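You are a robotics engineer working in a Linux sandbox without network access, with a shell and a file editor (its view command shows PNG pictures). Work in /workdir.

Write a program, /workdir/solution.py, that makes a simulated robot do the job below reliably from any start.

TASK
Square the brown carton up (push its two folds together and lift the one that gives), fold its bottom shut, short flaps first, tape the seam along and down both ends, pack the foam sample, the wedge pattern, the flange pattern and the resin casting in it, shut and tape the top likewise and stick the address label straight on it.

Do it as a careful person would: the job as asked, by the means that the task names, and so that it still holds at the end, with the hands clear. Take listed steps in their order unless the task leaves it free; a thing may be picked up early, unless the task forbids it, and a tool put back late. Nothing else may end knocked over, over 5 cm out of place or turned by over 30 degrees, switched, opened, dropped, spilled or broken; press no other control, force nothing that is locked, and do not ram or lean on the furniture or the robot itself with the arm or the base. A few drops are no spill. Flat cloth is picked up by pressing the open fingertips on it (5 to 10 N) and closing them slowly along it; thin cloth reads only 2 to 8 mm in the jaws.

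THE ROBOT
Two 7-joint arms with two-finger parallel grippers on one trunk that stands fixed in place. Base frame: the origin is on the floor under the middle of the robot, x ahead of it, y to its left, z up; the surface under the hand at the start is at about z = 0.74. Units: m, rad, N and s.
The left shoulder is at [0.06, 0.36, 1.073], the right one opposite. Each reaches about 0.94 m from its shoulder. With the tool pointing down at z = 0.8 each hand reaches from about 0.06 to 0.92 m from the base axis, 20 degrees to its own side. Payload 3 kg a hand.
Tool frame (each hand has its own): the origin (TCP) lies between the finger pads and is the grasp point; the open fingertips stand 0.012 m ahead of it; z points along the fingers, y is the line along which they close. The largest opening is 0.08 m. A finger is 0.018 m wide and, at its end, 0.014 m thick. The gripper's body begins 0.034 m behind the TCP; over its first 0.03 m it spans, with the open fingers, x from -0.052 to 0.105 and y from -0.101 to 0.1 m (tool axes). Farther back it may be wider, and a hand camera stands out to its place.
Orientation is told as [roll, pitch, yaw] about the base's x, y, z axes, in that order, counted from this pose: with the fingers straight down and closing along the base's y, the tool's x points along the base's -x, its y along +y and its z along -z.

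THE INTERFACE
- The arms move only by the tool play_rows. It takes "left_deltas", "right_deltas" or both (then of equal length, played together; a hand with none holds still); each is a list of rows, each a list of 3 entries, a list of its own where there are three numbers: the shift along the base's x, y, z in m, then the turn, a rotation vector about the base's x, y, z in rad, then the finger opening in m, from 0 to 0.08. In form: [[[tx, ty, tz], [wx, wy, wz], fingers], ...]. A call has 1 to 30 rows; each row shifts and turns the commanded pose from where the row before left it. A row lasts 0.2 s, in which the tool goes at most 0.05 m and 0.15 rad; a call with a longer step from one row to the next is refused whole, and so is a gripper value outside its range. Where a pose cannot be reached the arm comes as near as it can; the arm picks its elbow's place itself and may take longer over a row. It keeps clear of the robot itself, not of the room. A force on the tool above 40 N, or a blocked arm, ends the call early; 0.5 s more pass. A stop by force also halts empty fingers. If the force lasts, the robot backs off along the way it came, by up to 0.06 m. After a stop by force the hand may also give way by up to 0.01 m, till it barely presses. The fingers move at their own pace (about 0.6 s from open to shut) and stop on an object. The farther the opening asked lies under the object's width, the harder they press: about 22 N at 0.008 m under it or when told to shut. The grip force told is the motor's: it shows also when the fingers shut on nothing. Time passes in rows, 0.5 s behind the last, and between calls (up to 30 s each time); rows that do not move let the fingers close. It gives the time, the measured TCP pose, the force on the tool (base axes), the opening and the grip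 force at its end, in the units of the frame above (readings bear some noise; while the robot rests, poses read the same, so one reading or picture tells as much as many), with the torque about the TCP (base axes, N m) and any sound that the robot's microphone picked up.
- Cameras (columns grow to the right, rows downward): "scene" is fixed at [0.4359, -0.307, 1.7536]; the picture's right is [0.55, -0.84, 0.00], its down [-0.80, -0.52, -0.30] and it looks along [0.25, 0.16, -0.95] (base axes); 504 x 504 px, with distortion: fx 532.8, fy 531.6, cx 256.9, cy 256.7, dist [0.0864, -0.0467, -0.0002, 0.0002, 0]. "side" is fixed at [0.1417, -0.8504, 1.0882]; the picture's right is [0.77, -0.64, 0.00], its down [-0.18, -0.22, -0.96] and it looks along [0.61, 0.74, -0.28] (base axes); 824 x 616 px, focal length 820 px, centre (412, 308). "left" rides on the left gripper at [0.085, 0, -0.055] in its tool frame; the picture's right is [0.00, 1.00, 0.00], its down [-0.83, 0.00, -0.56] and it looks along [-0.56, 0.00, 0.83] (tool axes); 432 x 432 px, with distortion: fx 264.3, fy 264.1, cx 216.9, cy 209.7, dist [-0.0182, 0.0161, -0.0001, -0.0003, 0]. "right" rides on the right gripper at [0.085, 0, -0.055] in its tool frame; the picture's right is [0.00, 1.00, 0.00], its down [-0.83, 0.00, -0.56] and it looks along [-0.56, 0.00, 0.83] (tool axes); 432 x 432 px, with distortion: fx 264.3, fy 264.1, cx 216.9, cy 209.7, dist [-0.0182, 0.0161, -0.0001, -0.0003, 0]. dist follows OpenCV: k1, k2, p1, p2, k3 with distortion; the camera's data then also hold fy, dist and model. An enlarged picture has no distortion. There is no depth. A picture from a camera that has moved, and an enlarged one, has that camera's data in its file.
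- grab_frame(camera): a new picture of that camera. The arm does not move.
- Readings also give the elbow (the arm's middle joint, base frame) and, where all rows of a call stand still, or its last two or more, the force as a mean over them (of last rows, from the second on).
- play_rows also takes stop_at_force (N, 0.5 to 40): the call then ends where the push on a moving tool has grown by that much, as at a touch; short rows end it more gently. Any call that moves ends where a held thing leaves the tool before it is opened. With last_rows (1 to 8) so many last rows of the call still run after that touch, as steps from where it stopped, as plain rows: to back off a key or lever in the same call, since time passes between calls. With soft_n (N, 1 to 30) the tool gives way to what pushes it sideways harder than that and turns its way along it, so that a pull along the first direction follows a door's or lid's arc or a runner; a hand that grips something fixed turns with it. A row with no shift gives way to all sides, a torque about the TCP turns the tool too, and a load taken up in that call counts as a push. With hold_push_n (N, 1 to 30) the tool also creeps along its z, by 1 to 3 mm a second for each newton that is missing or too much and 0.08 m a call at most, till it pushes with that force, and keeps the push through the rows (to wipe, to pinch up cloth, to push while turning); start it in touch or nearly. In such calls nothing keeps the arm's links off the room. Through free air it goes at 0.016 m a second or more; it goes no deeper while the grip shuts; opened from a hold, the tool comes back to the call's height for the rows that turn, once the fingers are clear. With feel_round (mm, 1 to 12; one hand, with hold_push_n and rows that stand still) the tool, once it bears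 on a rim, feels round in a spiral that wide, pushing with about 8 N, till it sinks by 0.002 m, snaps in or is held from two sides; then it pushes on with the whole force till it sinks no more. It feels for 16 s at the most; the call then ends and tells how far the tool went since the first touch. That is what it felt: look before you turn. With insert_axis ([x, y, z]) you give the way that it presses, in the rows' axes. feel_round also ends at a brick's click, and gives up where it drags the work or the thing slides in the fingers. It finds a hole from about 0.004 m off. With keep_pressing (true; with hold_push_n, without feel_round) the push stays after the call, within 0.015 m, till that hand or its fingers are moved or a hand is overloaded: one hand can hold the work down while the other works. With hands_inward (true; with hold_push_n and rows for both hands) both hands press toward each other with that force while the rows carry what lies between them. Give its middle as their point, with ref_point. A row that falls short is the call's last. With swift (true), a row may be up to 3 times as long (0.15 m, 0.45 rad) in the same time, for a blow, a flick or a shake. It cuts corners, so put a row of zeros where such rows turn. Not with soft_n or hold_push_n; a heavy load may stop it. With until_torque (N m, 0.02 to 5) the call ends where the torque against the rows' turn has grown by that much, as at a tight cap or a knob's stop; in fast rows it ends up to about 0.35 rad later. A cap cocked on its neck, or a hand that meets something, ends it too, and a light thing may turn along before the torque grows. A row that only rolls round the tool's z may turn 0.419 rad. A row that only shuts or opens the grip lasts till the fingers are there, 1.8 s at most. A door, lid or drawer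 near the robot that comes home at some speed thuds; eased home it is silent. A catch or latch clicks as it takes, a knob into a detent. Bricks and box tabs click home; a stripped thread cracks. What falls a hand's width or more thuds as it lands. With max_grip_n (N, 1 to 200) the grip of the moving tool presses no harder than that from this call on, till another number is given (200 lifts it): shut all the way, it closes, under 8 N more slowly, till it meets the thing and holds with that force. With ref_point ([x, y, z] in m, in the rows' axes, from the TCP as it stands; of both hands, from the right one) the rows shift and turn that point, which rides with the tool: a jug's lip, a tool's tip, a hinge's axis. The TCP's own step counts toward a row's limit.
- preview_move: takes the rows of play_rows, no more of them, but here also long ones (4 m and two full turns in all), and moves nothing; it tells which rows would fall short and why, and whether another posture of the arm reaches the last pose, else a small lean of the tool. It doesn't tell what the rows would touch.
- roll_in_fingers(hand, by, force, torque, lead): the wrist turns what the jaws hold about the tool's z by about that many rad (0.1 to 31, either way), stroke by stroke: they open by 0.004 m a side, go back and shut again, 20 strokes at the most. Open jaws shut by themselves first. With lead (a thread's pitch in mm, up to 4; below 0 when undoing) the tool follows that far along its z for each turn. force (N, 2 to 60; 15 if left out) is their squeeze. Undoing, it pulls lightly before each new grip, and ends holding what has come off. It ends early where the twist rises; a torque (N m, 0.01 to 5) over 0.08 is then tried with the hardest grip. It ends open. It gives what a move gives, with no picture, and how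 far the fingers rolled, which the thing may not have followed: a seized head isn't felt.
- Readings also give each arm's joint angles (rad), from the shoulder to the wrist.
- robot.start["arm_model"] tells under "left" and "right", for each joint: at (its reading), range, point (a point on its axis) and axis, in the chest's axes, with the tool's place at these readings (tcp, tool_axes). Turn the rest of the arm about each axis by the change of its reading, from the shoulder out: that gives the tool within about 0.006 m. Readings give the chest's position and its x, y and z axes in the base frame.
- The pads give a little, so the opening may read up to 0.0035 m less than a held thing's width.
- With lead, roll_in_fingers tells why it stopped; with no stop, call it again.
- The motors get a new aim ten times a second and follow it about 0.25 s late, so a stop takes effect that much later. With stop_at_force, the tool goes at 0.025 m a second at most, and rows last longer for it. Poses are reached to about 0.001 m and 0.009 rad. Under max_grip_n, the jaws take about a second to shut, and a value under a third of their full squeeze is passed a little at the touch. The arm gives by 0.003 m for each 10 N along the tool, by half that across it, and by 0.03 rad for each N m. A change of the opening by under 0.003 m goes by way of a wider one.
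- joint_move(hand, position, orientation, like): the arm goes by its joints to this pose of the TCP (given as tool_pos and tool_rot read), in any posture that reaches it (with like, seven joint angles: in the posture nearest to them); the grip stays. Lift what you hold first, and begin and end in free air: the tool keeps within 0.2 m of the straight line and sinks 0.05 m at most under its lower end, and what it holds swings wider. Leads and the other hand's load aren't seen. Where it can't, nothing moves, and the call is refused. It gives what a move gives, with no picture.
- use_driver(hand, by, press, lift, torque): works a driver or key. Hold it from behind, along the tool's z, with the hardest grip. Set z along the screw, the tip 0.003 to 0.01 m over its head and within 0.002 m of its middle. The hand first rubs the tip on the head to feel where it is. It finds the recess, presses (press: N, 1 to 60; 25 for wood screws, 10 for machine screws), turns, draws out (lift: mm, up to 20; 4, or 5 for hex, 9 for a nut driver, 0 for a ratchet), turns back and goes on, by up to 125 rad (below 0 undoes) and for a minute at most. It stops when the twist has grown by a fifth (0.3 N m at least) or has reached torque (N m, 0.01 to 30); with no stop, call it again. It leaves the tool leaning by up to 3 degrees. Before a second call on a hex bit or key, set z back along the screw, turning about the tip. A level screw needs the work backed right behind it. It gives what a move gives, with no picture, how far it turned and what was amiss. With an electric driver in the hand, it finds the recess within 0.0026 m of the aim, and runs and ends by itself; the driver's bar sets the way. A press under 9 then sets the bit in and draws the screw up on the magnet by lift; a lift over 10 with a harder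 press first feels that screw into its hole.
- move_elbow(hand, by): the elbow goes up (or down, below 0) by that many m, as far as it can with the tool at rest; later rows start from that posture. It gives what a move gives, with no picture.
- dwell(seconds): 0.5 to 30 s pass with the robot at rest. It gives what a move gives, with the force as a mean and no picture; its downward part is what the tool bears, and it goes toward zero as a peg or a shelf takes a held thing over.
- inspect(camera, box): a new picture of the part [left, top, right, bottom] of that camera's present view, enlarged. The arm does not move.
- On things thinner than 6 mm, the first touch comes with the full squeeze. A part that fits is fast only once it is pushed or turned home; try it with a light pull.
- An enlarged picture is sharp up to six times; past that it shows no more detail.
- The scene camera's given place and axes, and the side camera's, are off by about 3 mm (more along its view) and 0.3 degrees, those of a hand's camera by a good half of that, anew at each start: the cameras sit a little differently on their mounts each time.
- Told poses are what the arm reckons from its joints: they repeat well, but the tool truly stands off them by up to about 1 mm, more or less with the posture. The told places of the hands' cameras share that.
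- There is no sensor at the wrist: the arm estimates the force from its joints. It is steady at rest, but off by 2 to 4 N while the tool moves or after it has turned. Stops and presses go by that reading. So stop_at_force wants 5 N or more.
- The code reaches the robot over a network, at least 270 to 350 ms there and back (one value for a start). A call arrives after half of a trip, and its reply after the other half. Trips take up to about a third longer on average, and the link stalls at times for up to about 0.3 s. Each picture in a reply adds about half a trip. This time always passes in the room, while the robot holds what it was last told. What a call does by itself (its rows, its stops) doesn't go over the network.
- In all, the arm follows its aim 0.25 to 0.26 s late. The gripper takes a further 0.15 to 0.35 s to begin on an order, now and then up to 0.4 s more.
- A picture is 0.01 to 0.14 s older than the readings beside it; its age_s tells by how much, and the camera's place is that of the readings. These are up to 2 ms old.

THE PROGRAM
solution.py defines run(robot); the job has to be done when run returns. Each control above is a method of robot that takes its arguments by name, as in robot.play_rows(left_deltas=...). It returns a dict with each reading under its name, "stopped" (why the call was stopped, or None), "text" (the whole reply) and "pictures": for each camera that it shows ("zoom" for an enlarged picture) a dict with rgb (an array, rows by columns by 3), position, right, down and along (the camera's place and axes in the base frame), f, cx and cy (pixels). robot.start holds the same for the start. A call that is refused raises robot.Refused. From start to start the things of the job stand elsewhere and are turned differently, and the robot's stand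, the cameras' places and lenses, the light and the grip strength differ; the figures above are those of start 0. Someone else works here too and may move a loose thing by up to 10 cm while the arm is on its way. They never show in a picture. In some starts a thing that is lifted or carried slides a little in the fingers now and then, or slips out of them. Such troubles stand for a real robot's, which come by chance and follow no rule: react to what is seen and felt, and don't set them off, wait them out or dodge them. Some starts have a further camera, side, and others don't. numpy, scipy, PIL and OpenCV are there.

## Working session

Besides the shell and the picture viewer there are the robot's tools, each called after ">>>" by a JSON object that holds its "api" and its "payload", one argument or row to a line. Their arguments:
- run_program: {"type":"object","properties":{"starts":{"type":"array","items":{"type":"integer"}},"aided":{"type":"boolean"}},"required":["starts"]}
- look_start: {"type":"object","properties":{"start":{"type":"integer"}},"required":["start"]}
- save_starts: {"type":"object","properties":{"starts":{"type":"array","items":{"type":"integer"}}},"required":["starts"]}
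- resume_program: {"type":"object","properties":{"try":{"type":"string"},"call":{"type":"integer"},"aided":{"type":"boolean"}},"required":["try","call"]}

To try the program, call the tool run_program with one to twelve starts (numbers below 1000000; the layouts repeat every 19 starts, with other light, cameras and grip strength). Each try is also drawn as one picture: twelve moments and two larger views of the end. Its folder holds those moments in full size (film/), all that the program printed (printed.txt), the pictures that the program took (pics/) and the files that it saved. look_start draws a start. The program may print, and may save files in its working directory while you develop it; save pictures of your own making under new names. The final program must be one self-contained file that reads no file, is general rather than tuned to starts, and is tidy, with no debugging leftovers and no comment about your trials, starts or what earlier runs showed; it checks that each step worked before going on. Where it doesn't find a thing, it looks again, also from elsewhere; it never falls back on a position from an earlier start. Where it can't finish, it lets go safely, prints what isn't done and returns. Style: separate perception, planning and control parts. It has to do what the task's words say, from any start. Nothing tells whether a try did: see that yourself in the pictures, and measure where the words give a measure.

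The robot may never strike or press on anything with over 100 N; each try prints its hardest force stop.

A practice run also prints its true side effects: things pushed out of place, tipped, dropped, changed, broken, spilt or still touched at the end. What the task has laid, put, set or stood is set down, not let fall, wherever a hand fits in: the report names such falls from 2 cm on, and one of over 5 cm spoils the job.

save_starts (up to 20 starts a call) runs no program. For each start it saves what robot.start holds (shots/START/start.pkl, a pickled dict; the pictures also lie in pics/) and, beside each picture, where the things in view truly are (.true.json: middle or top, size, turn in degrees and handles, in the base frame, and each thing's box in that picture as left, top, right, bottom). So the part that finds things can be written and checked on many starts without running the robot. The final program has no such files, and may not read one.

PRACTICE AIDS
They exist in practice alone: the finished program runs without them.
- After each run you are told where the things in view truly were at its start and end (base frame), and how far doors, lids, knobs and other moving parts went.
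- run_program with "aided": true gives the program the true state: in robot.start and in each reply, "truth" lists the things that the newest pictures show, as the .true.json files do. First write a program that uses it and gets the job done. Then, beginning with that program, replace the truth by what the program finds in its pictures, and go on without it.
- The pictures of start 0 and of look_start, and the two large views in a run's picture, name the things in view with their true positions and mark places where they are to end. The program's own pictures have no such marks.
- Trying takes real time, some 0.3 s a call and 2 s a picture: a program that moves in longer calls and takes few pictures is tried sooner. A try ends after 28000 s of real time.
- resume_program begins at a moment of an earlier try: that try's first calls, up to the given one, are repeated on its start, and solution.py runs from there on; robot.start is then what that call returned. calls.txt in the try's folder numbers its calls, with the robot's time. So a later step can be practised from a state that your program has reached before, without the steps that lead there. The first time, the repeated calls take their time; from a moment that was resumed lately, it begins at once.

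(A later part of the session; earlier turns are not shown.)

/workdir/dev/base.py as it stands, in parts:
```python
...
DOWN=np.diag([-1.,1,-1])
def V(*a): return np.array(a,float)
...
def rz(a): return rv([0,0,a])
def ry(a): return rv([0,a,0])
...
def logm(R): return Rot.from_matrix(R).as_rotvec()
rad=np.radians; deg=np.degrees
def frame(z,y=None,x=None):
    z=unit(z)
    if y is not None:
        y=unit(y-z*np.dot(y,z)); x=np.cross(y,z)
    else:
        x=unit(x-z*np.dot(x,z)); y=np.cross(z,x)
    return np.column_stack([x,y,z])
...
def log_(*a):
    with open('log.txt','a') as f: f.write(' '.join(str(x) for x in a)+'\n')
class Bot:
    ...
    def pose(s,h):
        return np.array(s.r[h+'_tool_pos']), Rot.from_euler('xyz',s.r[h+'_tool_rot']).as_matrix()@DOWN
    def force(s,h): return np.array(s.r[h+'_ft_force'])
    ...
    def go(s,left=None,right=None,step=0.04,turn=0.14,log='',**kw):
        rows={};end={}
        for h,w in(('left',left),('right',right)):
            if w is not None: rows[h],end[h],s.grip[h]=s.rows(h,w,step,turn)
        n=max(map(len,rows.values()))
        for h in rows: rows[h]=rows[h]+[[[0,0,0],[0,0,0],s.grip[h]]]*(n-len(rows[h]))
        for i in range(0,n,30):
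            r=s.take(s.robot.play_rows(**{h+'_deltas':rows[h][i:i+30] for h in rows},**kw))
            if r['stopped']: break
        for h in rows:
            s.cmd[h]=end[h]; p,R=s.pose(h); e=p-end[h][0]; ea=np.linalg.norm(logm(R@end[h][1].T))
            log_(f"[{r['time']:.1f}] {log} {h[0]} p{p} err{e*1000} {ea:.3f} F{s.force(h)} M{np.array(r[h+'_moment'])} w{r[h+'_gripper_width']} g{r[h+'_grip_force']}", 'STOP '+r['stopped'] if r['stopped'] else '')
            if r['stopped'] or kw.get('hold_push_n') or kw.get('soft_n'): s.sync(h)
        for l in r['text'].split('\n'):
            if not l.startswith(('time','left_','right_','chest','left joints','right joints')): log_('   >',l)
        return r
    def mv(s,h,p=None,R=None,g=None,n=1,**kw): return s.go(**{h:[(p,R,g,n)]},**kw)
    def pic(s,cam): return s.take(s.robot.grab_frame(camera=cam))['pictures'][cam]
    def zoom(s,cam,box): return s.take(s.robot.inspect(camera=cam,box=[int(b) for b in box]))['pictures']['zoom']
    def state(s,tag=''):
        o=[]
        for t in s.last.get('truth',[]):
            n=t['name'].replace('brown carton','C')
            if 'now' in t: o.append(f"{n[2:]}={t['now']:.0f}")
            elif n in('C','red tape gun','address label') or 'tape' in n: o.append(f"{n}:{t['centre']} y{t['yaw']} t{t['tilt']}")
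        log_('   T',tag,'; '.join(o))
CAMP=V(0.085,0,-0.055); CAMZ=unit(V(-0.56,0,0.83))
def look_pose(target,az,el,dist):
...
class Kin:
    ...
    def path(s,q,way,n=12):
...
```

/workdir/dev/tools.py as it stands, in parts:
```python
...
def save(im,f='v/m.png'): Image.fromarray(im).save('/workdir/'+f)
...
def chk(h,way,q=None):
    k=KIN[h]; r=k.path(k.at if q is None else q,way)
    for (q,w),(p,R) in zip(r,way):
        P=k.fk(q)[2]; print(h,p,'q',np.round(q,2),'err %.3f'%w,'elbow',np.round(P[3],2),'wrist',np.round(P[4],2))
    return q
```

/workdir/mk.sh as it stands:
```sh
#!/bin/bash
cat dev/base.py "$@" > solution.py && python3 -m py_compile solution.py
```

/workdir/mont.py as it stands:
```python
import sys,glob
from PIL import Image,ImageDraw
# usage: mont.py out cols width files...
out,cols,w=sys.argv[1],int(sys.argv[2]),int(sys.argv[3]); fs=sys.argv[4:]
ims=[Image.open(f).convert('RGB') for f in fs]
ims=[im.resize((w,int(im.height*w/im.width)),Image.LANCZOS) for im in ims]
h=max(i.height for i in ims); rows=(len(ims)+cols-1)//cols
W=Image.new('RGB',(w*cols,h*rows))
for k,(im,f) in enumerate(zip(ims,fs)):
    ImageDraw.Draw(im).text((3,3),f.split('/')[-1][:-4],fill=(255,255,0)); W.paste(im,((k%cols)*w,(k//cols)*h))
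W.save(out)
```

View /workdir/v/m.png

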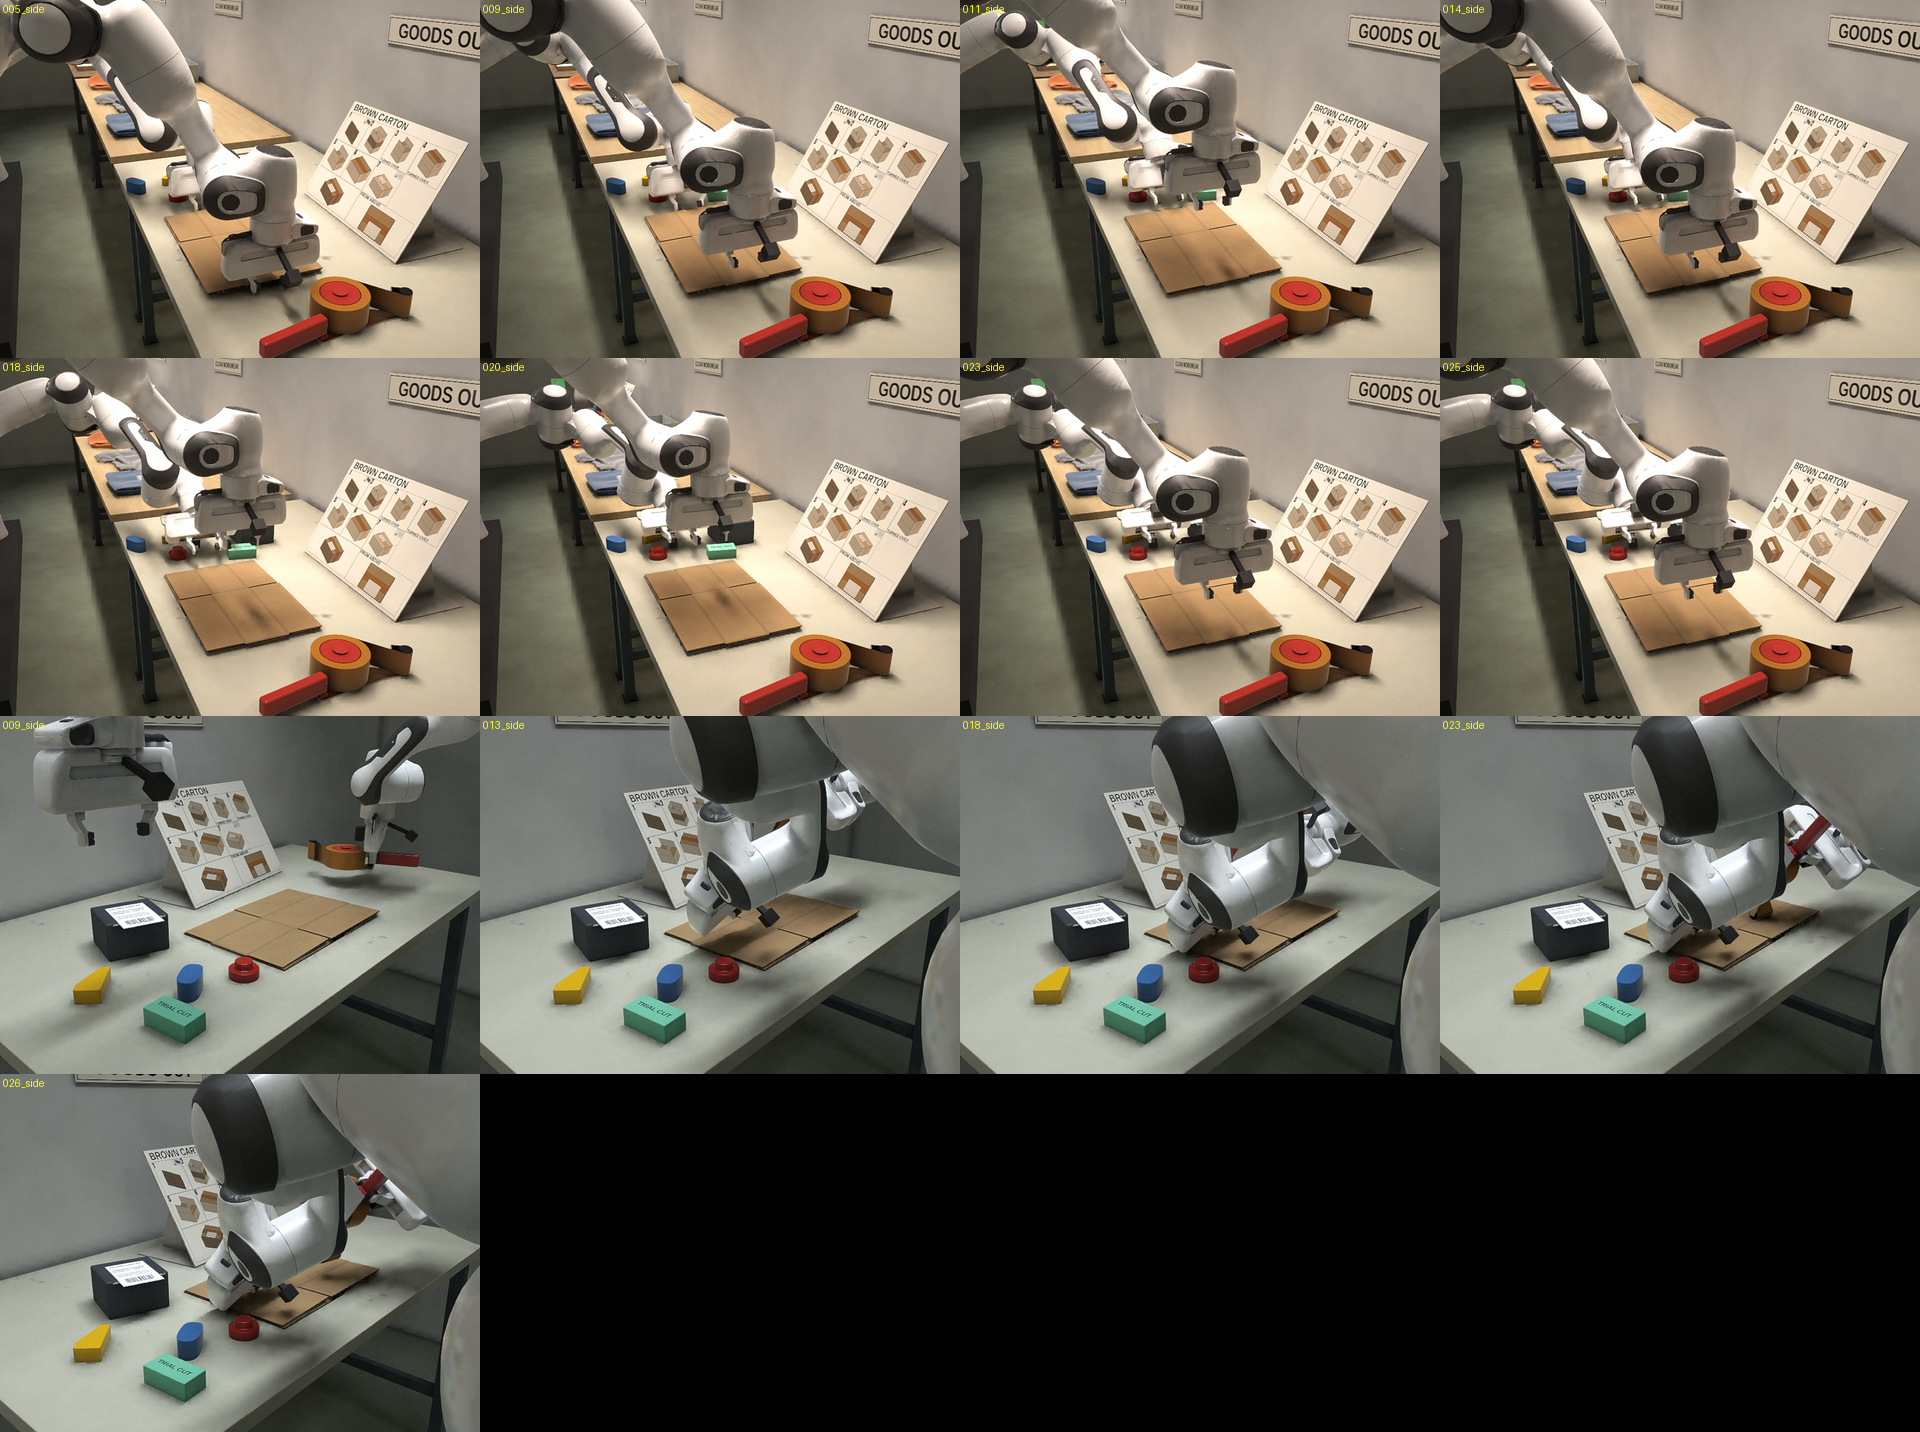

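```bash
cd /workdir; ls runs/005_start7/film; python3 -c "
from PIL import Image
im=Image.open('runs/005_start7/film.png'); print(im.size)
w,h=im.size; im.crop((0,h//2,w,h)).save('v/m.png')"
```

```text
00_0s.png
01_5s.png
02_5s.png
03_11s.png
04_19s.png
05_19s.png
06_27s.png
07_27s.png
08_34s.png
09_35s.png
10_35s.png
11_38s.png
(1280, 1000)
```

View /workdir/v/m.png

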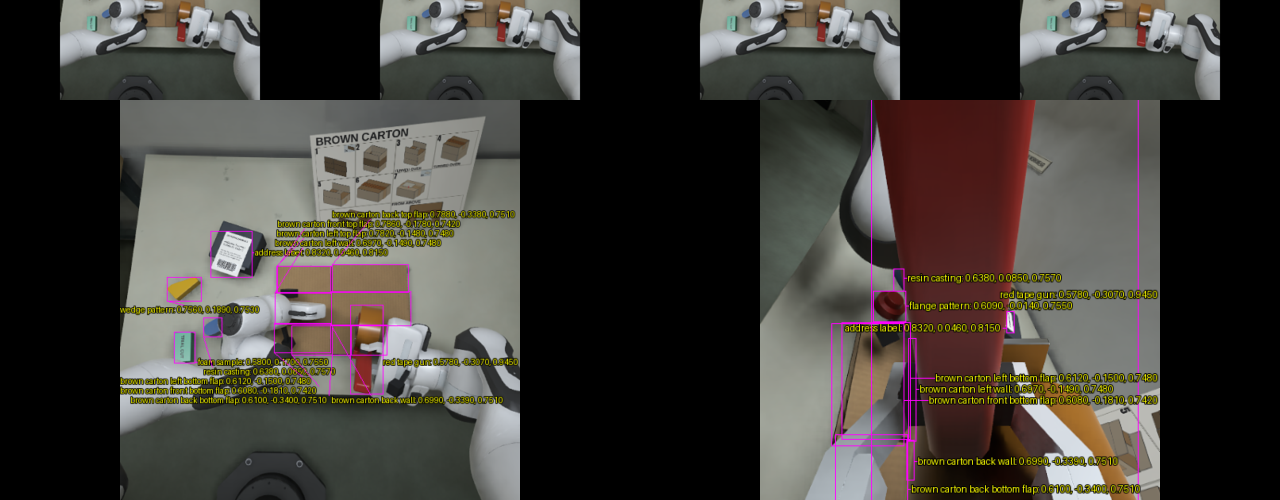

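```bash
cd /workdir; python3 - <<'E'
s=open('dev/base.py').read()
a=s.index("            log_(f\"[{r['time']"); e=s.index("            if r['stopped'] or kw")
s=s[:a]+'''            f=lambda v,k=1,d=0:','.join(f'{x*k:.{d}f}' for x in v)
            log_(f"[{r['time']:.0f}] {log} {h[0]} p{f(p,1000)} e{f(e,1000,1)} a{ea*1000:.0f} F{f(s.force(h))} M{f(r[h+'_moment'],1,1)} w{r[h+'_gripper_width']*1000:.1f}", 'STOP '+r['stopped'][:70] if r['stopped'] else '')
'''+s[e:]
s=s.replace("'right joints')):","'right joints','stopped')):")
a=s.index("    def state("); e=s.index("CAMP=")
s=s[:a]+'''    def state(s,tag=''):
        o=[];fl={}
        for t in s.last.get('truth',[]):
            n=t['name'].replace('brown carton','C')
            if 'now' in t: fl[''.join(w[0] for w in n.split()[1:3])]=round(t['now'])
            elif n in('C','red tape gun') or 'tape' in n or (n=='address label' and 'L' in tag): o.append(f"{n[-3:]}:{t['centre']} y{t['yaw']:.0f} t{t['tilt']}")
        log_('   T',tag,' '.join(o),' '.join(f'{k}={fl[k]}' for k in sorted(fl,key=lambda k:k[::-1])))
'''+s[e:]
open('dev/base.py','w').write(s)
E
cat > show.sh <<'E'
#!/bin/bash
# show.sh nruns pattern cols width
cd /workdir; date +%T; ds=$(ls -d runs/* | tail -${1:-1}); for d in $ds; do echo $d; [ -f $d/log.txt ] && cut -c1-200 $d/log.txt; done
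python3 mont.py v/m.png ${3:-4} ${4:-400} $(for x in $ds; do ls $x/pics/*.png | grep -v 000_ | grep -E "${2:-side}"; done)
E
chmod +x show.sh
cat > dev/e2.py <<'E'
Z=V(0,0,1)
def gun_pose(roller,phi,tilt,ug=0.057):
    """tool pose with the gun upright; t=tool z azimuth phi; tilt = forward tilt from the natural pose"""
    t=V(np.cos(phi),np.sin(phi),0); fwd=np.cross(t,Z)
    al=rad(40)-tilt
    u=-Z*np.cos(al)+fwd*np.sin(al); v=np.cross(-t,u)
    R=np.column_stack([-u,v,t]); return roller-u*(0.2355-ug)+v*0.034,R
def square(b):
    C=b.truth['brown carton']; c=V(*C['centre'][:2],0.74); y=rad(C['yaw']); a=V(np.cos(y),np.sin(y),0); bb=V(-a[1],a[0],0)
    RL=frame(-Z,x=-a); RR=frame(-Z,x=a)
    pL=c-a*0.119+Z*0.013
    pR=c+a*(0.27+0.009+0.012)+Z*0.015
    b.go(left=[(pL-a*0.012+Z*0.1,RL,0.05),(pL-a*0.012+Z*0.02,)],right=[(pR+Z*0.1,RR,0.05),(pR+Z*0.02,)])
    p0=c+a*(0.279-0.004)+Z*0.015
    b.go(left=[(pL-a*0.012,),(pL,)],right=[(pR,),(p0,)],step=0.005)
    b.pic('side'); b.state()
    arc=lambda th:p0+a*0.16*(np.cos(rad(th))-np.cos(rad(2)))+Z*0.16*(np.sin(rad(th))-np.sin(rad(2)))
    b.go(right=[(arc(t),) for t in range(4,21,2)]); b.pic('side'); b.state()
    def lp(th):
        f=np.clip((th-35)/80,0,1); tl=rad(66*f); h=0.001+0.075*f**1.3
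        R=frame(-Z*np.cos(tl)+a*np.sin(tl),y=RL[:,1])
        tip=c-a*0.11+Z*(h+0.018*np.sin(tl))
        return tip-R@V(-0.009,0,0.012),R
    def sweep(T): 
        b.go(right=[(arc(t),) for t in T],left=[lp(t) for t in T]); b.pic('side'); b.state(str(T[-1]))
    sweep(list(range(25,61,5)))
    b.go(right=[(arc(t)+a*0.004,) for t in range(55,29,-5)]); b.pic('side'); b.state('back to 30')
    b.go(right=[(arc(t),) for t in range(35,61,5)])
    sweep(list(range(65,91,5)))
    sweep(list(range(95,116,5)))
    b.go(right=[(arc(t)+a*0.004,) for t in range(110,39,-5)]); b.pic('side'); b.state('back')
    b.robot.dwell(seconds=3); b.pic('side'); b.state('later')
def gun(b):
    b.mv('right',V(0.55,-0.5,1.0)); b.pic('right'); G=b.truth['red tape gun']
    y=rad(G['yaw']); u=V(np.cos(y),np.sin(y),0)
    H=V(*G['handles'][0])+u*0.057; R=rz(y)@DOWN
    b.go(right=[(H+Z*0.1,R,0.045),(H+Z*0.03,R)])
    b.mv('right',H,step=0.01)
    b.mv('right',g=0.0,n=4)
    b.go(right=[(H+Z*0.05,None,None,5),(H+Z*0.2,None,None,6)]); b.pic('side'); b.state()
    C=b.truth['brown carton']; c=V(*C['centre'][:2],0.74)
    S=V(0.72,-0.50,0.765)
    p,R=gun_pose(S+Z*0.1,rad(80),0)
    b.go(right=[(p,R)],turn=0.12)
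    p,R=gun_pose(S+Z*0.02,rad(17),0)
    RL=frame(V(0.2,-0.3,-0.9),x=V(-1,0,0)); pL=c+V(-0.02,0.08,0.024)
    b.go(right=[(p,R)],left=[(pL+Z*0.04,RL,0.0)],turn=0.12); b.pic('side'); b.state()
    b.mv('left',pL-Z*0.02,stop_at_force=12,step=0.005)
    b.mv('left',b.cmd['left'][0]-Z*0.003)
    pull=-np.cross(R[:,2],Z); p=p-Z*0.02
    for k in range(4):
        b.mv('right',p-Z*0.003*k+pull*0.03*k,step=0.004,n=4); b.mv('right',p-Z*0.003*k+pull*0.03*(k+1),step=0.006); b.zoom('side',[400,280,824,600]); b.state()
    b.mv('right',p+pull*0.12+Z*0.04,step=0.008); b.zoom('side',[400,280,824,600]); b.state()
    b.mv('right',p+pull*0.12+Z*0.1,step=0.008); b.zoom('side',[400,280,824,600]); b.state()
def run(robot):
    t0=time.time(); b=Bot(robot); x=b.truth['brown carton']['centre'][0]
    (square if x<0.67 else gun)(b)
    log_('wall',time.time()-t0)
E
python3 - <<'E'
import sys; sys.path.insert(0,'dev')
from tools import *
exec(open('dev/e2.py').read())
chk('right',[(V(0.68,-0.62,0.97),rz(-0.2)@DOWN),gun_pose(V(0.72,-0.5,0.865),rad(80),0),gun_pose(V(0.72,-0.5,0.785),rad(17),0),gun_pose(V(0.685,-0.38,0.765),rad(17),0)])
chk('left',[(V(0.683,-0.186,0.764),frame(V(0.2,-0.3,-0.9),x=V(-1,0,0)))])
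E
./mk.sh dev/e2.py
```

```text
right [ 0.68 -0.62  0.97] q [-0.24  0.48 -0.18  1.67  0.1   1.   -0.26] err 0.000 elbow [ 0.27 -0.43  1.32] wrist [ 0.6  -0.58  1.18]
right [ 0.6327 -0.4846  1.0236] q [-0.65  0.57  0.08  1.77  1.25  1.84  0.07] err 0.000 elbow [ 0.25 -0.5   1.29] wrist [ 0.54 -0.68  1.09]
right [ 0.6941 -0.4152  0.9436] q [-0.49  0.4   0.27  2.28  2.54  1.12 -0.53] err 0.000 elbow [ 0.24 -0.43  1.33] wrist [ 0.49 -0.46  1.03]
right [ 0.6591 -0.2952  0.9236] q [-0.46  0.4   0.47  2.42  2.8   1.17 -0.74] err 0.000 elbow [ 0.25 -0.41  1.34] wrist [ 0.46 -0.36  1.01]
left [ 0.683 -0.186  0.764] q [ 0.63  1.21  0.13  1.06 -0.    0.51  0.69] err 0.000 elbow [0.32 0.16 1.11] wrist [ 0.57 -0.07  0.93]
```

>>> {"api": "run_program", "payload": {
  "starts": [0,3],
  "aided": true
}}

```text
start 0: the program ran to its end; ended at 46 s after 28 calls; force stops 0; side effects: parcel left is still touched; tape gun is still touched; picture: runs/006_start0/film.png
truly, at the start (base frame, m): brown carton middle [0.703, -0.266, 0.742], turned -73.0 degrees; foam sample middle [0.538, 0.03, 0.755], turned -135.0 degrees; brown carton inside top [0.663, -0.278, 0.823], turned -73.0 degrees; wedge pattern middle [0.657, 0.064, 0.753], turned 43.0 degrees; flange pattern middle [0.534, 0.188, 0.755], turned -4.0 degrees; resin casting middle [0.614, -0.091, 0.757], turned -116.0 degrees; address label middle [0.777, -0.039, 0.815], turned -73.0 degrees; brown carton left bottom flap middle [0.613, -0.262, 0.748], turned to 0.0 degrees (shut 90.0, open 0.0); brown carton front bottom flap middle [0.618, -0.292, 0.742], turned to 0.0 degrees (shut 90.0, open 0.0); brown carton back bottom flap middle [0.665, -0.445, 0.751], turned to 0.0 degrees (shut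 90.0, open 0.0); brown carton right bottom flap middle [0.677, -0.472, 0.745], turned to -0.0 degrees (shut 90.0, open 0.0); brown carton left wall middle [0.694, -0.237, 0.748], turned to 2.0 degrees (shut 90.0, open 0.0); brown carton back wall middle [0.75, -0.419, 0.751], turned to 178.0 degrees (shut 90.0, open 0.0); label feeder middle [0.802, -0.031, 0.777], turned -73.0 degrees; brown carton right wall middle [0.759, -0.448, 0.745], turned to 2.0 degrees (shut 90.0, open 0.0)
truly, at the end (base frame, m): brown carton middle [0.703, -0.266, 0.742], turned -73.0 degrees; foam sample middle [0.538, 0.03, 0.755], turned -135.0 degrees; brown carton inside top [0.663, -0.278, 0.823], turned -73.0 degrees; wedge pattern middle [0.657, 0.064, 0.753], turned 43.0 degrees; flange pattern middle [0.534, 0.188, 0.755], turned -4.0 degrees; resin casting middle [0.614, -0.091, 0.757], turned -116.0 degrees; address label middle [0.777, -0.039, 0.815], turned -73.0 degrees; brown carton left wall middle [0.694, -0.237, 0.748], turned to 2.0 degrees (shut 90.0, open 0.0); red tape gun middle [0.673, -0.334, 1.006], turned -62.0 degrees; brown carton left top flap middle [0.776, -0.212, 0.748], turned to 0.0 degrees (shut 90.0, open 0.0); brown carton left bottom flap middle [0.613, -0.262, 0.748], turned to 0.0 degrees (shut 90.0, open 0.0); brown carton front top flap middle [0.788, -0.24, 0.742], turned to 0.0 degrees (shut 90.0, open 0.0); brown carton front bottom flap middle [0.618, -0.292, 0.742], turned to 0.1 degrees (shut 90.0, open 0.0); label feeder middle [0.802, -0.031, 0.777], turned -73.0 degrees; brown carton back wall middle [0.75, -0.419, 0.751], turned to 178.0 degrees (shut 90.0, open 0.0); brown carton back top flap middle [0.835, -0.393, 0.751], turned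 to 0.0 degrees (shut 90.0, open 0.0)
truly, parts that move: brown carton left bottom flap turns from 90 (shut) to 0 (open) degrees: 0 at the start, 0 to 0 on the way, 0 at the end; brown carton front bottom flap turns from 90 (shut) to 0 (open) degrees: 0 at the start, 0 to 0.1 on the way, 0.1 at the end; brown carton back bottom flap turns from 90 (shut) to 0 (open) degrees: 0 at the start, 0 to 0 on the way, 0 at the end; brown carton right bottom flap turns from 90 (shut) to 0 (open) degrees: -0 at the start, -0 to -0 on the way, -0 at the end; brown carton left wall turns from 90 (shut) to 0 (open) degrees: 2 at the start, 2 to 2 on the way, 2 at the end; brown carton back wall turns from 90 (shut) to 0 (open) degrees: 178 at the start, 178 to 178 on the way, 178 at the end; brown carton right wall turns from 90 (shut) to 0 (open) degrees: 2 at the start, 2 to 2 on the way, 2 at the end; brown carton back top flap turns from 90 (shut) to 0 (open) degrees: 0 at the start, 0 to 0 on the way, 0 at the end

start 3: the program ran to its end; ended at 31 s after 18 calls; force stops 1, the hardest at 43 N; side effects: none; picture: runs/006_start3/film.png
truly, at the start (base frame, m): brown carton middle [0.65, -0.22, 0.742], turned -90.0 degrees; foam sample middle [0.761, -0.072, 0.755], turned -11.0 degrees; brown carton inside top [0.608, -0.22, 0.823], turned -90.0 degrees; wedge pattern middle [0.612, 0.115, 0.753], turned -134.0 degrees; flange pattern middle [0.59, -0.012, 0.755], turned 66.0 degrees; resin casting middle [0.489, 0.086, 0.757], turned 122.0 degrees; address label middle [0.805, 0.04, 0.815], turned -90.0 degrees; brown carton back bottom flap middle [0.561, -0.38, 0.751], turned to 0.0 degrees (shut 90.0, open 0.0); brown carton right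 bottom flap middle [0.565, -0.41, 0.745], turned to -0.0 degrees (shut 90.0, open 0.0); brown carton back wall middle [0.65, -0.38, 0.751], turned to 178.0 degrees (shut 90.0, open 0.0); brown carton right wall middle [0.65, -0.41, 0.745], turned to 2.0 degrees (shut 90.0, open 0.0); brown carton front bottom flap middle [0.561, -0.22, 0.742], turned to 0.0 degrees (shut 90.0, open 0.0); brown carton left bottom flap middle [0.565, -0.19, 0.748], turned to 0.0 degrees (shut 90.0, open 0.0); brown carton back top flap middle [0.739, -0.38, 0.751], turned to 0.0 degrees (shut 90.0, open 0.0); brown carton right top flap middle [0.735, -0.41, 0.745], turned to -0.0 degrees (shut 90.0, open 0.0); brown carton left wall middle [0.65, -0.19, 0.748], turned to 2.0 degrees (shut 90.0, open 0.0)
truly, at the end (base frame, m): brown carton middle [0.652, -0.204, 0.742], turned -90.0 degrees; foam sample middle [0.761, -0.061, 0.755], turned -1.0 degrees; brown carton inside top [0.61, -0.204, 0.823], turned -90.0 degrees; wedge pattern middle [0.612, 0.115, 0.753], turned -134.0 degrees; flange pattern middle [0.59, -0.012, 0.755], turned 66.0 degrees; resin casting middle [0.489, 0.086, 0.757], turned 122.0 degrees; address label middle [0.805, 0.04, 0.815], turned -90.0 degrees; brown carton left wall middle [0.652, -0.174, 0.748], turned to 2.0 degrees (shut 90.0, open 0.0); brown carton right wall middle [0.651, -0.395, 0.745], turned to 2.0 degrees (shut 90.0, open 0.0); brown carton left bottom flap middle [0.567, -0.174, 0.748], turned to 0.2 degrees (shut 90.0, open 0.0); brown carton back wall middle [0.651, -0.364, 0.751], turned to 178.0 degrees (shut 90.0, open 0.0); brown carton left top flap middle [0.737, -0.175, 0.748], turned to 0.2 degrees (shut 90.0, open 0.0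); brown carton right bottom flap middle [0.566, -0.394, 0.745], turned to -0.0 degrees (shut 90.0, open 0.0); brown carton right top flap middle [0.736, -0.395, 0.745], turned to -0.0 degrees (shut 90.0, open 0.0); brown carton front bottom flap middle [0.563, -0.204, 0.742], turned to -0.0 degrees (shut 90.0, open 0.0); brown carton front top flap middle [0.74, -0.205, 0.742], turned to 0.0 degrees (shut 90.0, open 0.0)
truly, parts that move: brown carton back bottom flap turns from 90 (shut) to 0 (open) degrees: 0 at the start, 0 to 0.4 on the way, 0.4 at the end; brown carton right bottom flap turns from 90 (shut) to 0 (open) degrees: -0 at the start, -0 to -0 on the way, -0 at the end; brown carton back wall turns from 90 (shut) to 0 (open) degrees: 178 at the start, 177.8 to 178 on the way, 178 at the end; brown carton right wall turns from 90 (shut) to 0 (open) degrees: 2 at the start, 2 to 2.2 on the way, 2 at the end; brown carton front bottom flap turns from 90 (shut) to 0 (open) degrees: 0 at the start, 0 to 0 on the way, -0 at the end; brown carton left bottom flap turns from 90 (shut) to 0 (open) degrees: 0 at the start, 0 to 0.2 on the way, 0.2 at the end; brown carton back top flap turns from 90 (shut) to 0 (open) degrees: 0 at the start, 0 to 0.4 on the way, 0.4 at the end; brown carton right top flap turns from 90 (shut) to 0 (open) degrees: -0 at the start, -0 to -0 on the way, -0 at the end
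```

```bash
cd /workdir; ./show.sh 2 'side|zoom' 4 440
```

```text
05:05:32
runs/006_start0
[2]  r p550,-500,1000 e0.4,-0.2,0.5 a2 F1,-1,1 M0.0,0.3,0.0 w79.9 
[5]  r p704,-618,800 e0.2,0.2,1.1 a2 F2,0,0 M-0.1,0.2,0.0 w45.1 
[6]  r p704,-617,770 e0.0,0.6,0.5 a2 F1,-0,-1 M-0.0,0.2,0.1 w45.1 
[8]  r p704,-617,770 e-0.1,0.6,0.7 a3 F3,-1,-1 M-0.0,0.5,0.0 w21.8 
[11]  r p704,-617,969 e0.1,0.5,-0.3 a2 F0,-0,-5 M-0.1,0.4,-0.0 w21.8 
   T  C:[0.703, -0.266, 0.742] y-73 t0 gun:[0.743, -0.608, 0.968] y-11 t0 bb=0 fb=0 rb=0 bt=0 rt=0 bw=178 rw=2
[16]  r p632,-484,1023 e-0.7,0.4,-0.8 a6 F2,-0,-6 M-0.1,0.2,0.3 w21.8 
[19]  l p683,-186,803 e0.1,0.0,-1.0 a6 F-1,1,2 M-0.1,0.1,0.1 w0.0 
[19]  r p693,-415,943 e-0.8,-0.1,-0.8 a8 F3,1,-4 M-0.1,0.1,-0.0 w21.8 
   T  C:[0.703, -0.266, 0.742] y-73 t0 gun:[0.709, -0.448, 0.927] y-62 t96 bb=0 fb=0 lb=0 ft=0 lt=0 bw=178 lw=2
[23]  l p685,-186,764 e1.7,-0.5,20.4 a3 F0,-3,2 M0.3,0.0,-0.0 w0.0 STOP stopped in row 12 (left hand): the force on the tool changed by as muc
[24]  l p684,-186,763 e-0.5,0.1,2.0 a3 F-0,-3,6 M0.4,0.1,0.0 w0.0 
[26]  r p694,-415,923 e-0.4,0.6,-0.6 a2 F1,-1,-3 M-0.1,0.2,0.1 w21.8 
[27]  r p684,-386,923 e-1.1,0.2,-0.9 a2 F3,0,-3 M-0.1,0.2,0.0 w21.8 
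   T  C:[0.703, -0.266, 0.742] y-73 t0 gun:[0.7, -0.419, 0.907] y-62 t95 bb=0 fb=0 lb=0 rb=0 ft=0 lt=0 bw=178 lw=2
[30]  r p684,-386,921 e-1.4,0.4,0.7 a11 F3,1,1 M-0.4,0.1,0.0 w21.8 
[31]  r p676,-358,921 e-0.8,-0.1,0.0 a13 F3,-1,3 M-0.7,-0.1,0.1 w21.8 
   T  C:[0.703, -0.266, 0.742] y-73 t0 gun:[0.692, -0.391, 0.905] y-63 t95 bb=0 fb=0 lb=0 ft=0 lt=0 bw=178 lw=2
[34]  r p675,-357,920 e-1.1,0.5,2.1 a18 F2,1,8 M-0.9,0.0,0.0 w21.8 
[35]  r p667,-329,918 e-1.0,-0.2,0.6 a16 F2,-1,4 M-0.8,-0.3,-0.1 w22.2 
   T  C:[0.703, -0.266, 0.742] y-73 t0 gun:[0.683, -0.363, 0.904] y-63 t95 bb=0 fb=0 lb=0 ft=0 lt=0 bw=178 lw=2
[38]  r p666,-328,915 e-1.7,0.7,0.8 a19 F3,1,7 M-0.8,-0.2,-0.0 w22.6 
[39]  r p657,-301,914 e-1.6,-0.9,-0.5 a20 F3,-1,3 M-0.9,-0.2,-0.1 w22.9 
   T  C:[0.703, -0.266, 0.742] y-73 t0 gun:[0.673, -0.335, 0.902] y-63 t95 bb=0 fb=0 lb=0 ft=0 lt=0 bw=178 lw=2
[42]  r p657,-301,962 e-2.2,-0.2,-1.2 a3 F2,1,-5 M-0.2,0.0,-0.1 w21.8 
   T  C:[0.703, -0.266, 0.742] y-73 t0 gun:[0.673, -0.333, 0.946] y-62 t95 bb=0 fb=0 lb=0 ft=0 lt=0 bw=178 lw=2
[45]  r p657,-300,1022 e-2.2,-0.1,-1.2 a2 F3,-0,-5 M-0.1,0.0,0.0 w21.8 
   T  C:[0.703, -0.266, 0.742] y-73 t0 gun:[0.673, -0.334, 1.007] y-62 t95 fb=0 lb=0 bt=0 ft=0 lt=0 bw=178 lw=2
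wall 181.64689946174622
runs/006_start3
[4]  l p651,-89,774 e0.7,-0.2,1.5 a4 F-4,-1,6 M0.1,-0.5,-0.5 w50.0 
[4]  r p650,-511,775 e-0.5,-0.3,0.3 a4 F0,1,2 M-0.1,-0.1,0.2 w50.0 
[6]  l p650,-99,753 e0.3,1.8,-0.2 a3 F-2,2,6 M0.2,-0.4,-0.5 w50.0 
[6]  r p649,-497,755 e-1.3,-2.0,0.0 a5 F1,-2,2 M-0.1,0.1,0.0 w50.0 
   T  C:[0.65, -0.218, 0.742] y-90 t0 bb=0 fb=0 lb=0 rb=0 lt=0 rt=0 bw=178 lw=2 rw=2
[9]  r p649,-491,805 e-0.7,-5.2,0.5 a8 F1,-7,0 M-0.2,0.1,0.0 w50.0 
   T  C:[0.651, -0.215, 0.756] y-90 t8 bb=0 fb=0 lb=0 rb=0 lt=0 rt=0 bw=178 lw=2 rw=2
[12]  l p654,-77,754 e4.1,20.0,-18.1 a152 F-2,1,4 M0.3,-0.4,-0.5 w50.0 STOP stopped in row 8 (right hand): the force on the tool passed its limit 
[12]  r p651,-455,883 e1.0,-39.6,-5.0 a22 F2,-1,2 M-0.2,0.0,0.0 w50.0 STOP stopped in row 8 (right hand): the force on the tool passed its limit 
   > stops so far: 1, the hardest at 43 N
   T 60 C:[0.653, -0.194, 0.778] y-90 t19 fb=0 lb=0 rb=0 ft=0 lt=0 rt=0 bw=178 lw=2 rw=2
[15]  r p650,-478,829 e-0.5,0.2,-0.0 a4 F1,2,1 M-0.3,-0.0,0.1 w50.0 
   > stops so far: 1, the hardest at 43 N
   T back to 30 C:[0.652, -0.201, 0.742] y-90 t0 fb=0 lb=0 rb=0 ft=0 lt=0 rt=0 bw=178 lw=2 rw=2
[17]  r p649,-416,888 e-0.9,-0.4,-0.2 a4 F1,2,1 M-0.1,0.0,0.1 w50.0 
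   > stops so far: 1, the hardest at 43 N
[20]  l p650,-96,802 e-0.3,-1.2,0.5 a4 F-2,1,4 M0.4,-0.2,-0.3 w50.0 
[20]  r p649,-336,909 e-0.6,-0.7,-0.7 a4 F1,0,0 M-0.1,-0.0,0.1 w50.0 
   > stops so far: 1, the hardest at 43 N
   T 90 C:[0.652, -0.204, 0.742] y-90 t0 bb=0 fb=0 lb=0 bt=0 ft=0 lt=0 bw=178 lw=2 rw=2
[22]  l p650,-96,829 e0.2,-0.5,0.1 a4 F-2,1,4 M0.5,-0.2,-0.1 w50.0 
[22]  r p650,-268,894 e-0.4,-1.0,-0.3 a4 F1,1,0 M-0.1,0.1,0.2 w50.0 
   > stops so far: 1, the hardest at 43 N
   T 115 C:[0.652, -0.204, 0.742] y-90 t0 bb=0 fb=0 lb=0 bt=0 ft=0 lt=0 bw=178 lw=2 rw=2
[26]  r p650,-462,852 e-0.2,-0.4,-0.2 a4 F0,3,2 M-0.3,-0.1,0.1 w50.0 
   > stops so far: 1, the hardest at 43 N
   T back C:[0.652, -0.204, 0.742] y-90 t0 fb=0 lb=0 rb=0 ft=0 lt=0 rt=0 bw=178 lw=2 rw=2
   T later C:[0.652, -0.204, 0.742] y-90 t0 fb=0 lb=0 rb=0 ft=0 lt=0 rt=0 bw=178 lw=2 rw=2
wall 98.91198420524597
```

View /workdir/v/m.png

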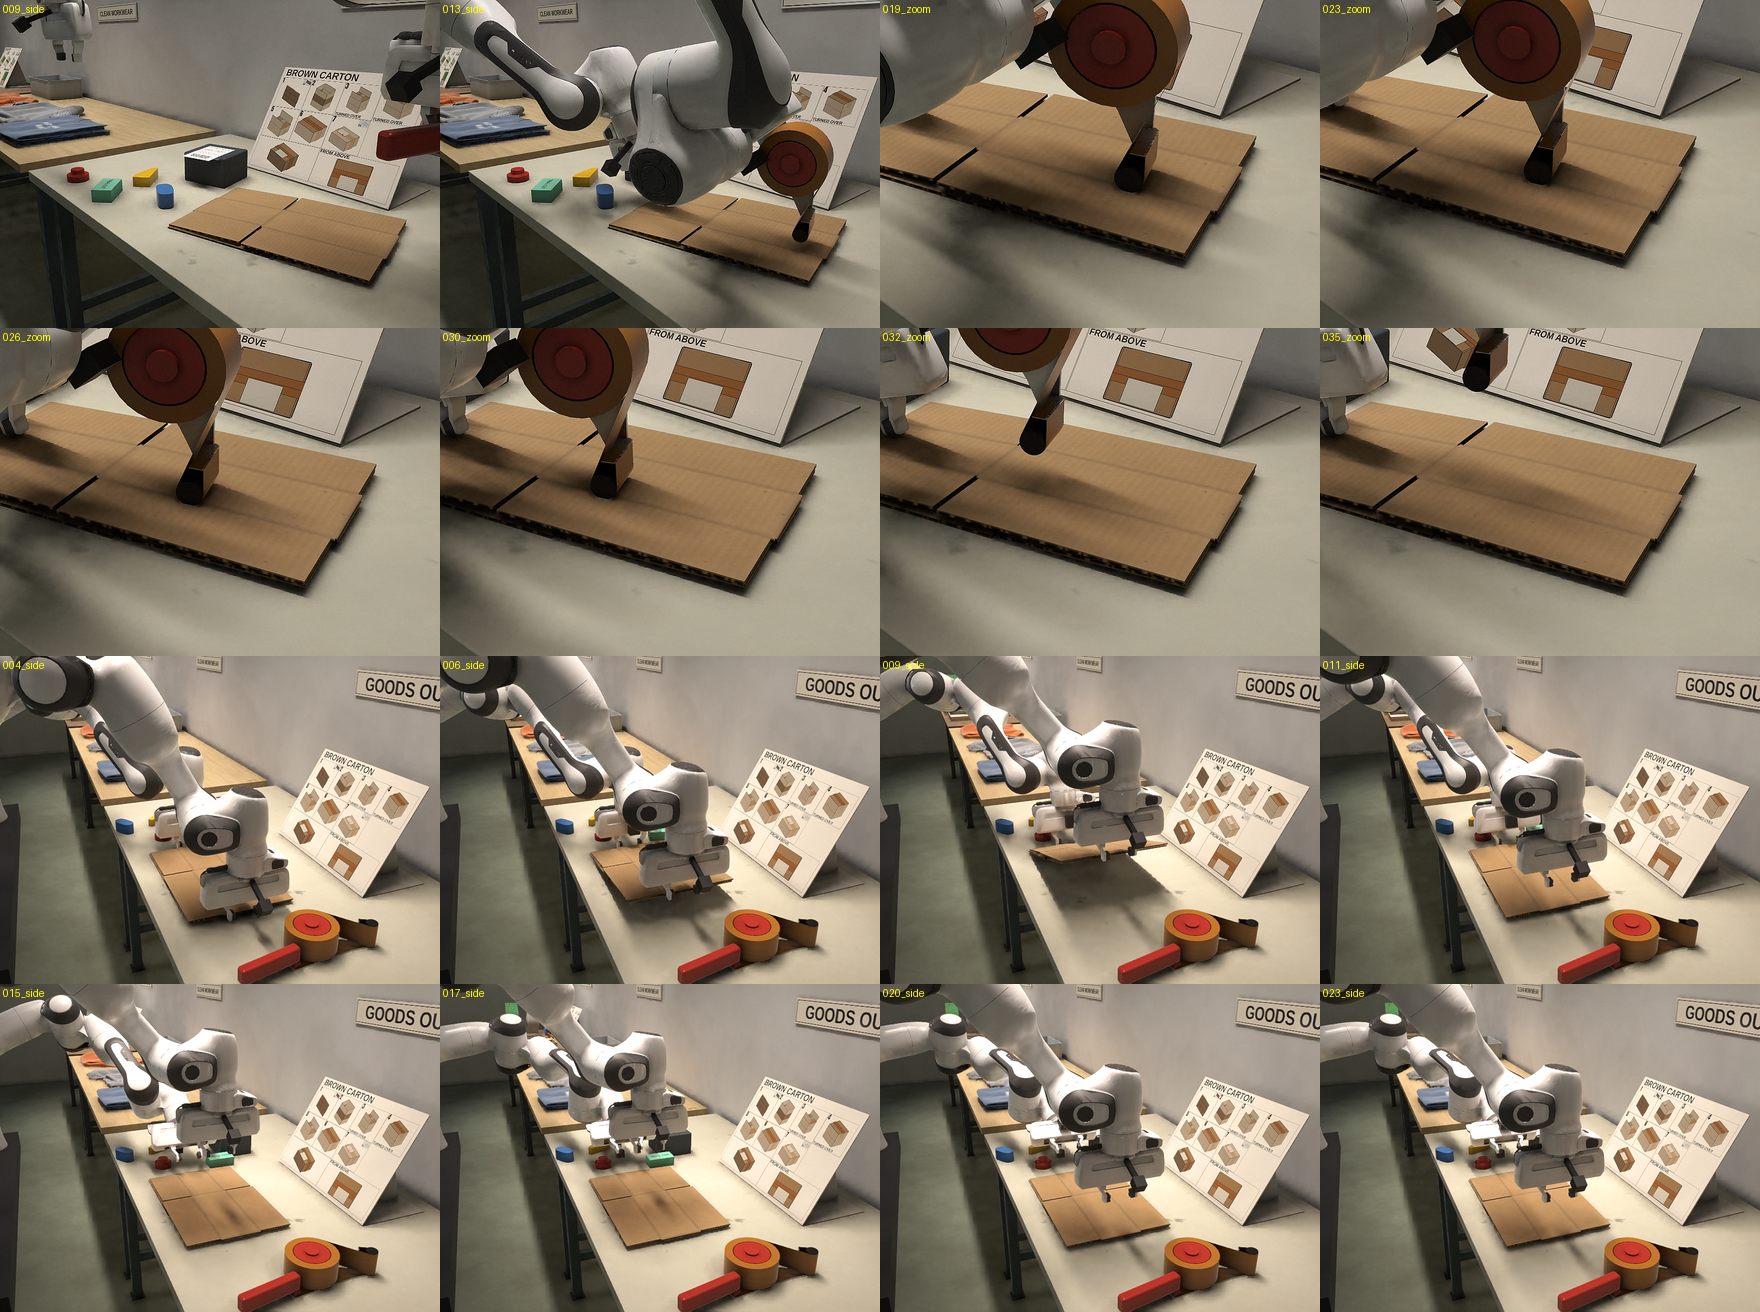

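```bash
cd /workdir; sed -i "s/=round(t\['now'\])/=f\"{t['now']:.1f}\".replace('.0','')/; s/'right joints','stopped'/'right joints','stopped','stops so'/" dev/base.py
cat > dev/e2.py <<'E'
Z=V(0,0,1)
def gun_pose(roller,phi,tilt,ug=0.057,slip=0):
    t=V(np.cos(phi),np.sin(phi),0); fwd=np.cross(t,Z)
    al=rad(40)-tilt
    u=-Z*np.cos(al)+fwd*np.sin(al); v=np.cross(-t,u)
    R=np.column_stack([-u,v,t])@ry(slip); return roller-u*(0.2355-ug)+v*0.034,R
def slip_of(b):
    G=b.truth['red tape gun']; R=b.pose('right')[1]; d=R.T@(V(*G['centre'])-V(*G['handles'][0]))
    s=np.arctan2(d[2],-d[0]); log_('slip',deg(s),d,R.T@(V(*G['handles'][0])-b.pose('right')[0])); return s
def square(b):
    for tlL,hL,tlR,hR in[(0,0.001,0,0.002),(5,0.002,0,0.0095),(10,0.0037,20,0.009),(10,0.0037,0,0.002)]:
        C=b.truth['brown carton']; c=V(*C['centre'][:2],0.74); y=rad(C['yaw']); a=V(np.cos(y),np.sin(y),0)
        log_('== trial',tlL,hL,tlR,hR)
        RL=frame(-Z*np.cos(rad(tlL))+a*np.sin(rad(tlL)),x=-a); RR=frame(-Z*np.cos(rad(tlR))-a*np.sin(rad(tlR)),x=a)
        pL=c-a*0.11+Z*hL-RL@V(-0.009,0,0.012)
        pR=c+a*0.27+Z*hR-RR@V(-0.009,0,0.012)
        b.go(left=[(pL-a*0.008+Z*0.03,RL,0.05),(pL-a*0.008,None,None,4),(pL,None,None,2)],right=[(pR+a*0.008+Z*0.03,RR,0.05),(pR+a*0.008,None,None,4),(pR,None,None,2)])
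        for sq,up in[(3,0),(6,0),(9,0),(9,3),(9.5,8),(10,16)]:
            r=b.go(left=[(pL+a*sq/1000,None,None,3)],right=[(pR-a*sq/1000+Z*up/1000,None,None,3)]); b.state(f'{sq} {up}')
            if r['stopped']: break
        b.zoom('side',[250,280,600,540])
        if b.truth['brown carton left wall']['now']>6: return
        b.go(left=[(b.cmd['left'][0]-a*0.017,),(pL-a*0.008+Z*0.03,)],right=[(b.cmd['right'][0]+a*0.017,),(pR+a*0.008+Z*0.03,)])
def gun(b):
    b.mv('right',V(0.55,-0.5,1.0)); G=b.truth['red tape gun']
    y=rad(G['yaw']); u=V(np.cos(y),np.sin(y),0)
    H=V(*G['handles'][0])+u*0.058; R=rz(y)@DOWN
    b.go(right=[(H+Z*0.1,R,0.045),(H+Z*0.03,R),(H,R,None,3),(H,R,0.0,4)])
    C=b.truth['brown carton']; c=V(*C['centre'][:2],0.74)
    S=V(0.72,-0.50,0.7645)
    RL=frame(V(0.2,-0.3,-0.9),x=V(-1,0,0)); pL=c+V(-0.02,0.08,0.021)
    b.go(right=[(H+Z*0.03,None,None,4),(V(0.66,-0.5,0.99),rz(rad(-90))@DOWN,None,14)],left=[(pL+Z*0.04,RL,0.0),(pL,None,None,8)]); slip_of(b)
    p,R=gun_pose(S+Z*0.05,rad(17),rad(53))
    way=[]
    for s in np.linspace(0,1,10)[1:]:
        way.append((V(0.66,-0.5,0.99)*(1-s)+p*s,rz(rad(-90+(-163+90+13)*s-13))@ry(rad(90*s))@rz(rad(13)*(1-2*s))@DOWN))
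    way[-1]=(p,R)
    b.go(right=way); sl=slip_of(b); b.state()
    for tilt in(30,55,77,10):
        sl=slip_of(b)
        p,R=gun_pose(S,rad(17),rad(tilt),0.058,sl); pull=-np.cross(V(np.cos(rad(17)),np.sin(rad(17)),0),Z)
        b.go(right=[(p+Z*0.015,R),(p-Z*0.003,None,None,5)]); b.state(str(tilt))
        b.mv('right',p-Z*0.003+pull*0.05,step=0.008); b.zoom('side',[500,330,824,570])
        if np.linalg.norm(b.force('right')[:2])>5.5: log_('pull?')
        b.mv('right',p+pull*0.05+Z*0.03,step=0.008); b.zoom('side',[500,330,824,570])
def run(robot):
    t0=time.time(); b=Bot(robot); x=b.truth['brown carton']['centre'][0]
    (square if x<0.67 else gun)(b)
    log_('wall',time.time()-t0)
E
python3 - <<'E'
import sys; sys.path.insert(0,'dev')
from tools import *
exec(open('dev/e2.py').read())
S=V(0.72,-0.50,0.7645);p,R=gun_pose(S+Z*0.05,rad(17),rad(53))
way=[(V(0.66,-0.5,0.99),rz(rad(-90))@DOWN)]
for s in np.linspace(0,1,10)[1:]:
    way.append((V(0.66,-0.5,0.99)*(1-s)+p*s,rz(rad(-90+(-163+90+13)*s-13))@ry(rad(90*s))@rz(rad(13)*(1-2*s))@DOWN))
print(deg(np.linalg.norm(logm(way[-1][1]@R.T))), [np.round(w[1].T@-Z,2) for w in way[::3]], R.T@-Z)
chk('right',way[::3]+[(p,R),gun_pose(S,rad(17),rad(77))])
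E
```

```text
1.7973079455122377e-14 [array([0., 0., 1.]), array([-0.5 , -0.04,  0.87]), array([-0.86,  0.07,  0.5 ]), array([-0.97,  0.22,  0.  ])] [-0.9744  0.225   0.    ]
right [ 0.66 -0.5   0.99] q [-0.19  0.28 -0.05  1.91  0.02  0.95  1.33] err 0.000 elbow [ 0.22 -0.39  1.35] wrist [ 0.57 -0.48  1.2 ]
right [ 0.6871 -0.5234  0.9869] q [-0.34  0.35 -0.02  1.87  0.67  0.92  1.29] err 0.000 elbow [ 0.23 -0.42  1.34] wrist [ 0.57 -0.55  1.17]
right [ 0.7143 -0.5467  0.9839] q [-0.5   0.4   0.08  1.93  1.44  0.85  1.07] err 0.000 elbow [ 0.24 -0.45  1.33] wrist [ 0.55 -0.58  1.13]
right [ 0.7414 -0.5701  0.9808] q [-0.65  0.51  0.21  1.97  2.22  1.04  0.67] err 0.000 elbow [ 0.25 -0.48  1.31] wrist [ 0.53 -0.59  1.06]
right [ 0.7414 -0.5701  0.9808] q [-0.71  0.52  0.28  1.97  2.21  1.02  0.65] err 0.000 elbow [ 0.25 -0.49  1.31] wrist [ 0.53 -0.6   1.06]
right [ 0.7593 -0.6287  0.8866] q [-0.81  0.84  0.33  1.72  2.07  1.03  1.03] err 0.000 elbow [ 0.28 -0.55  1.23] wrist [ 0.55 -0.66  0.97]
```

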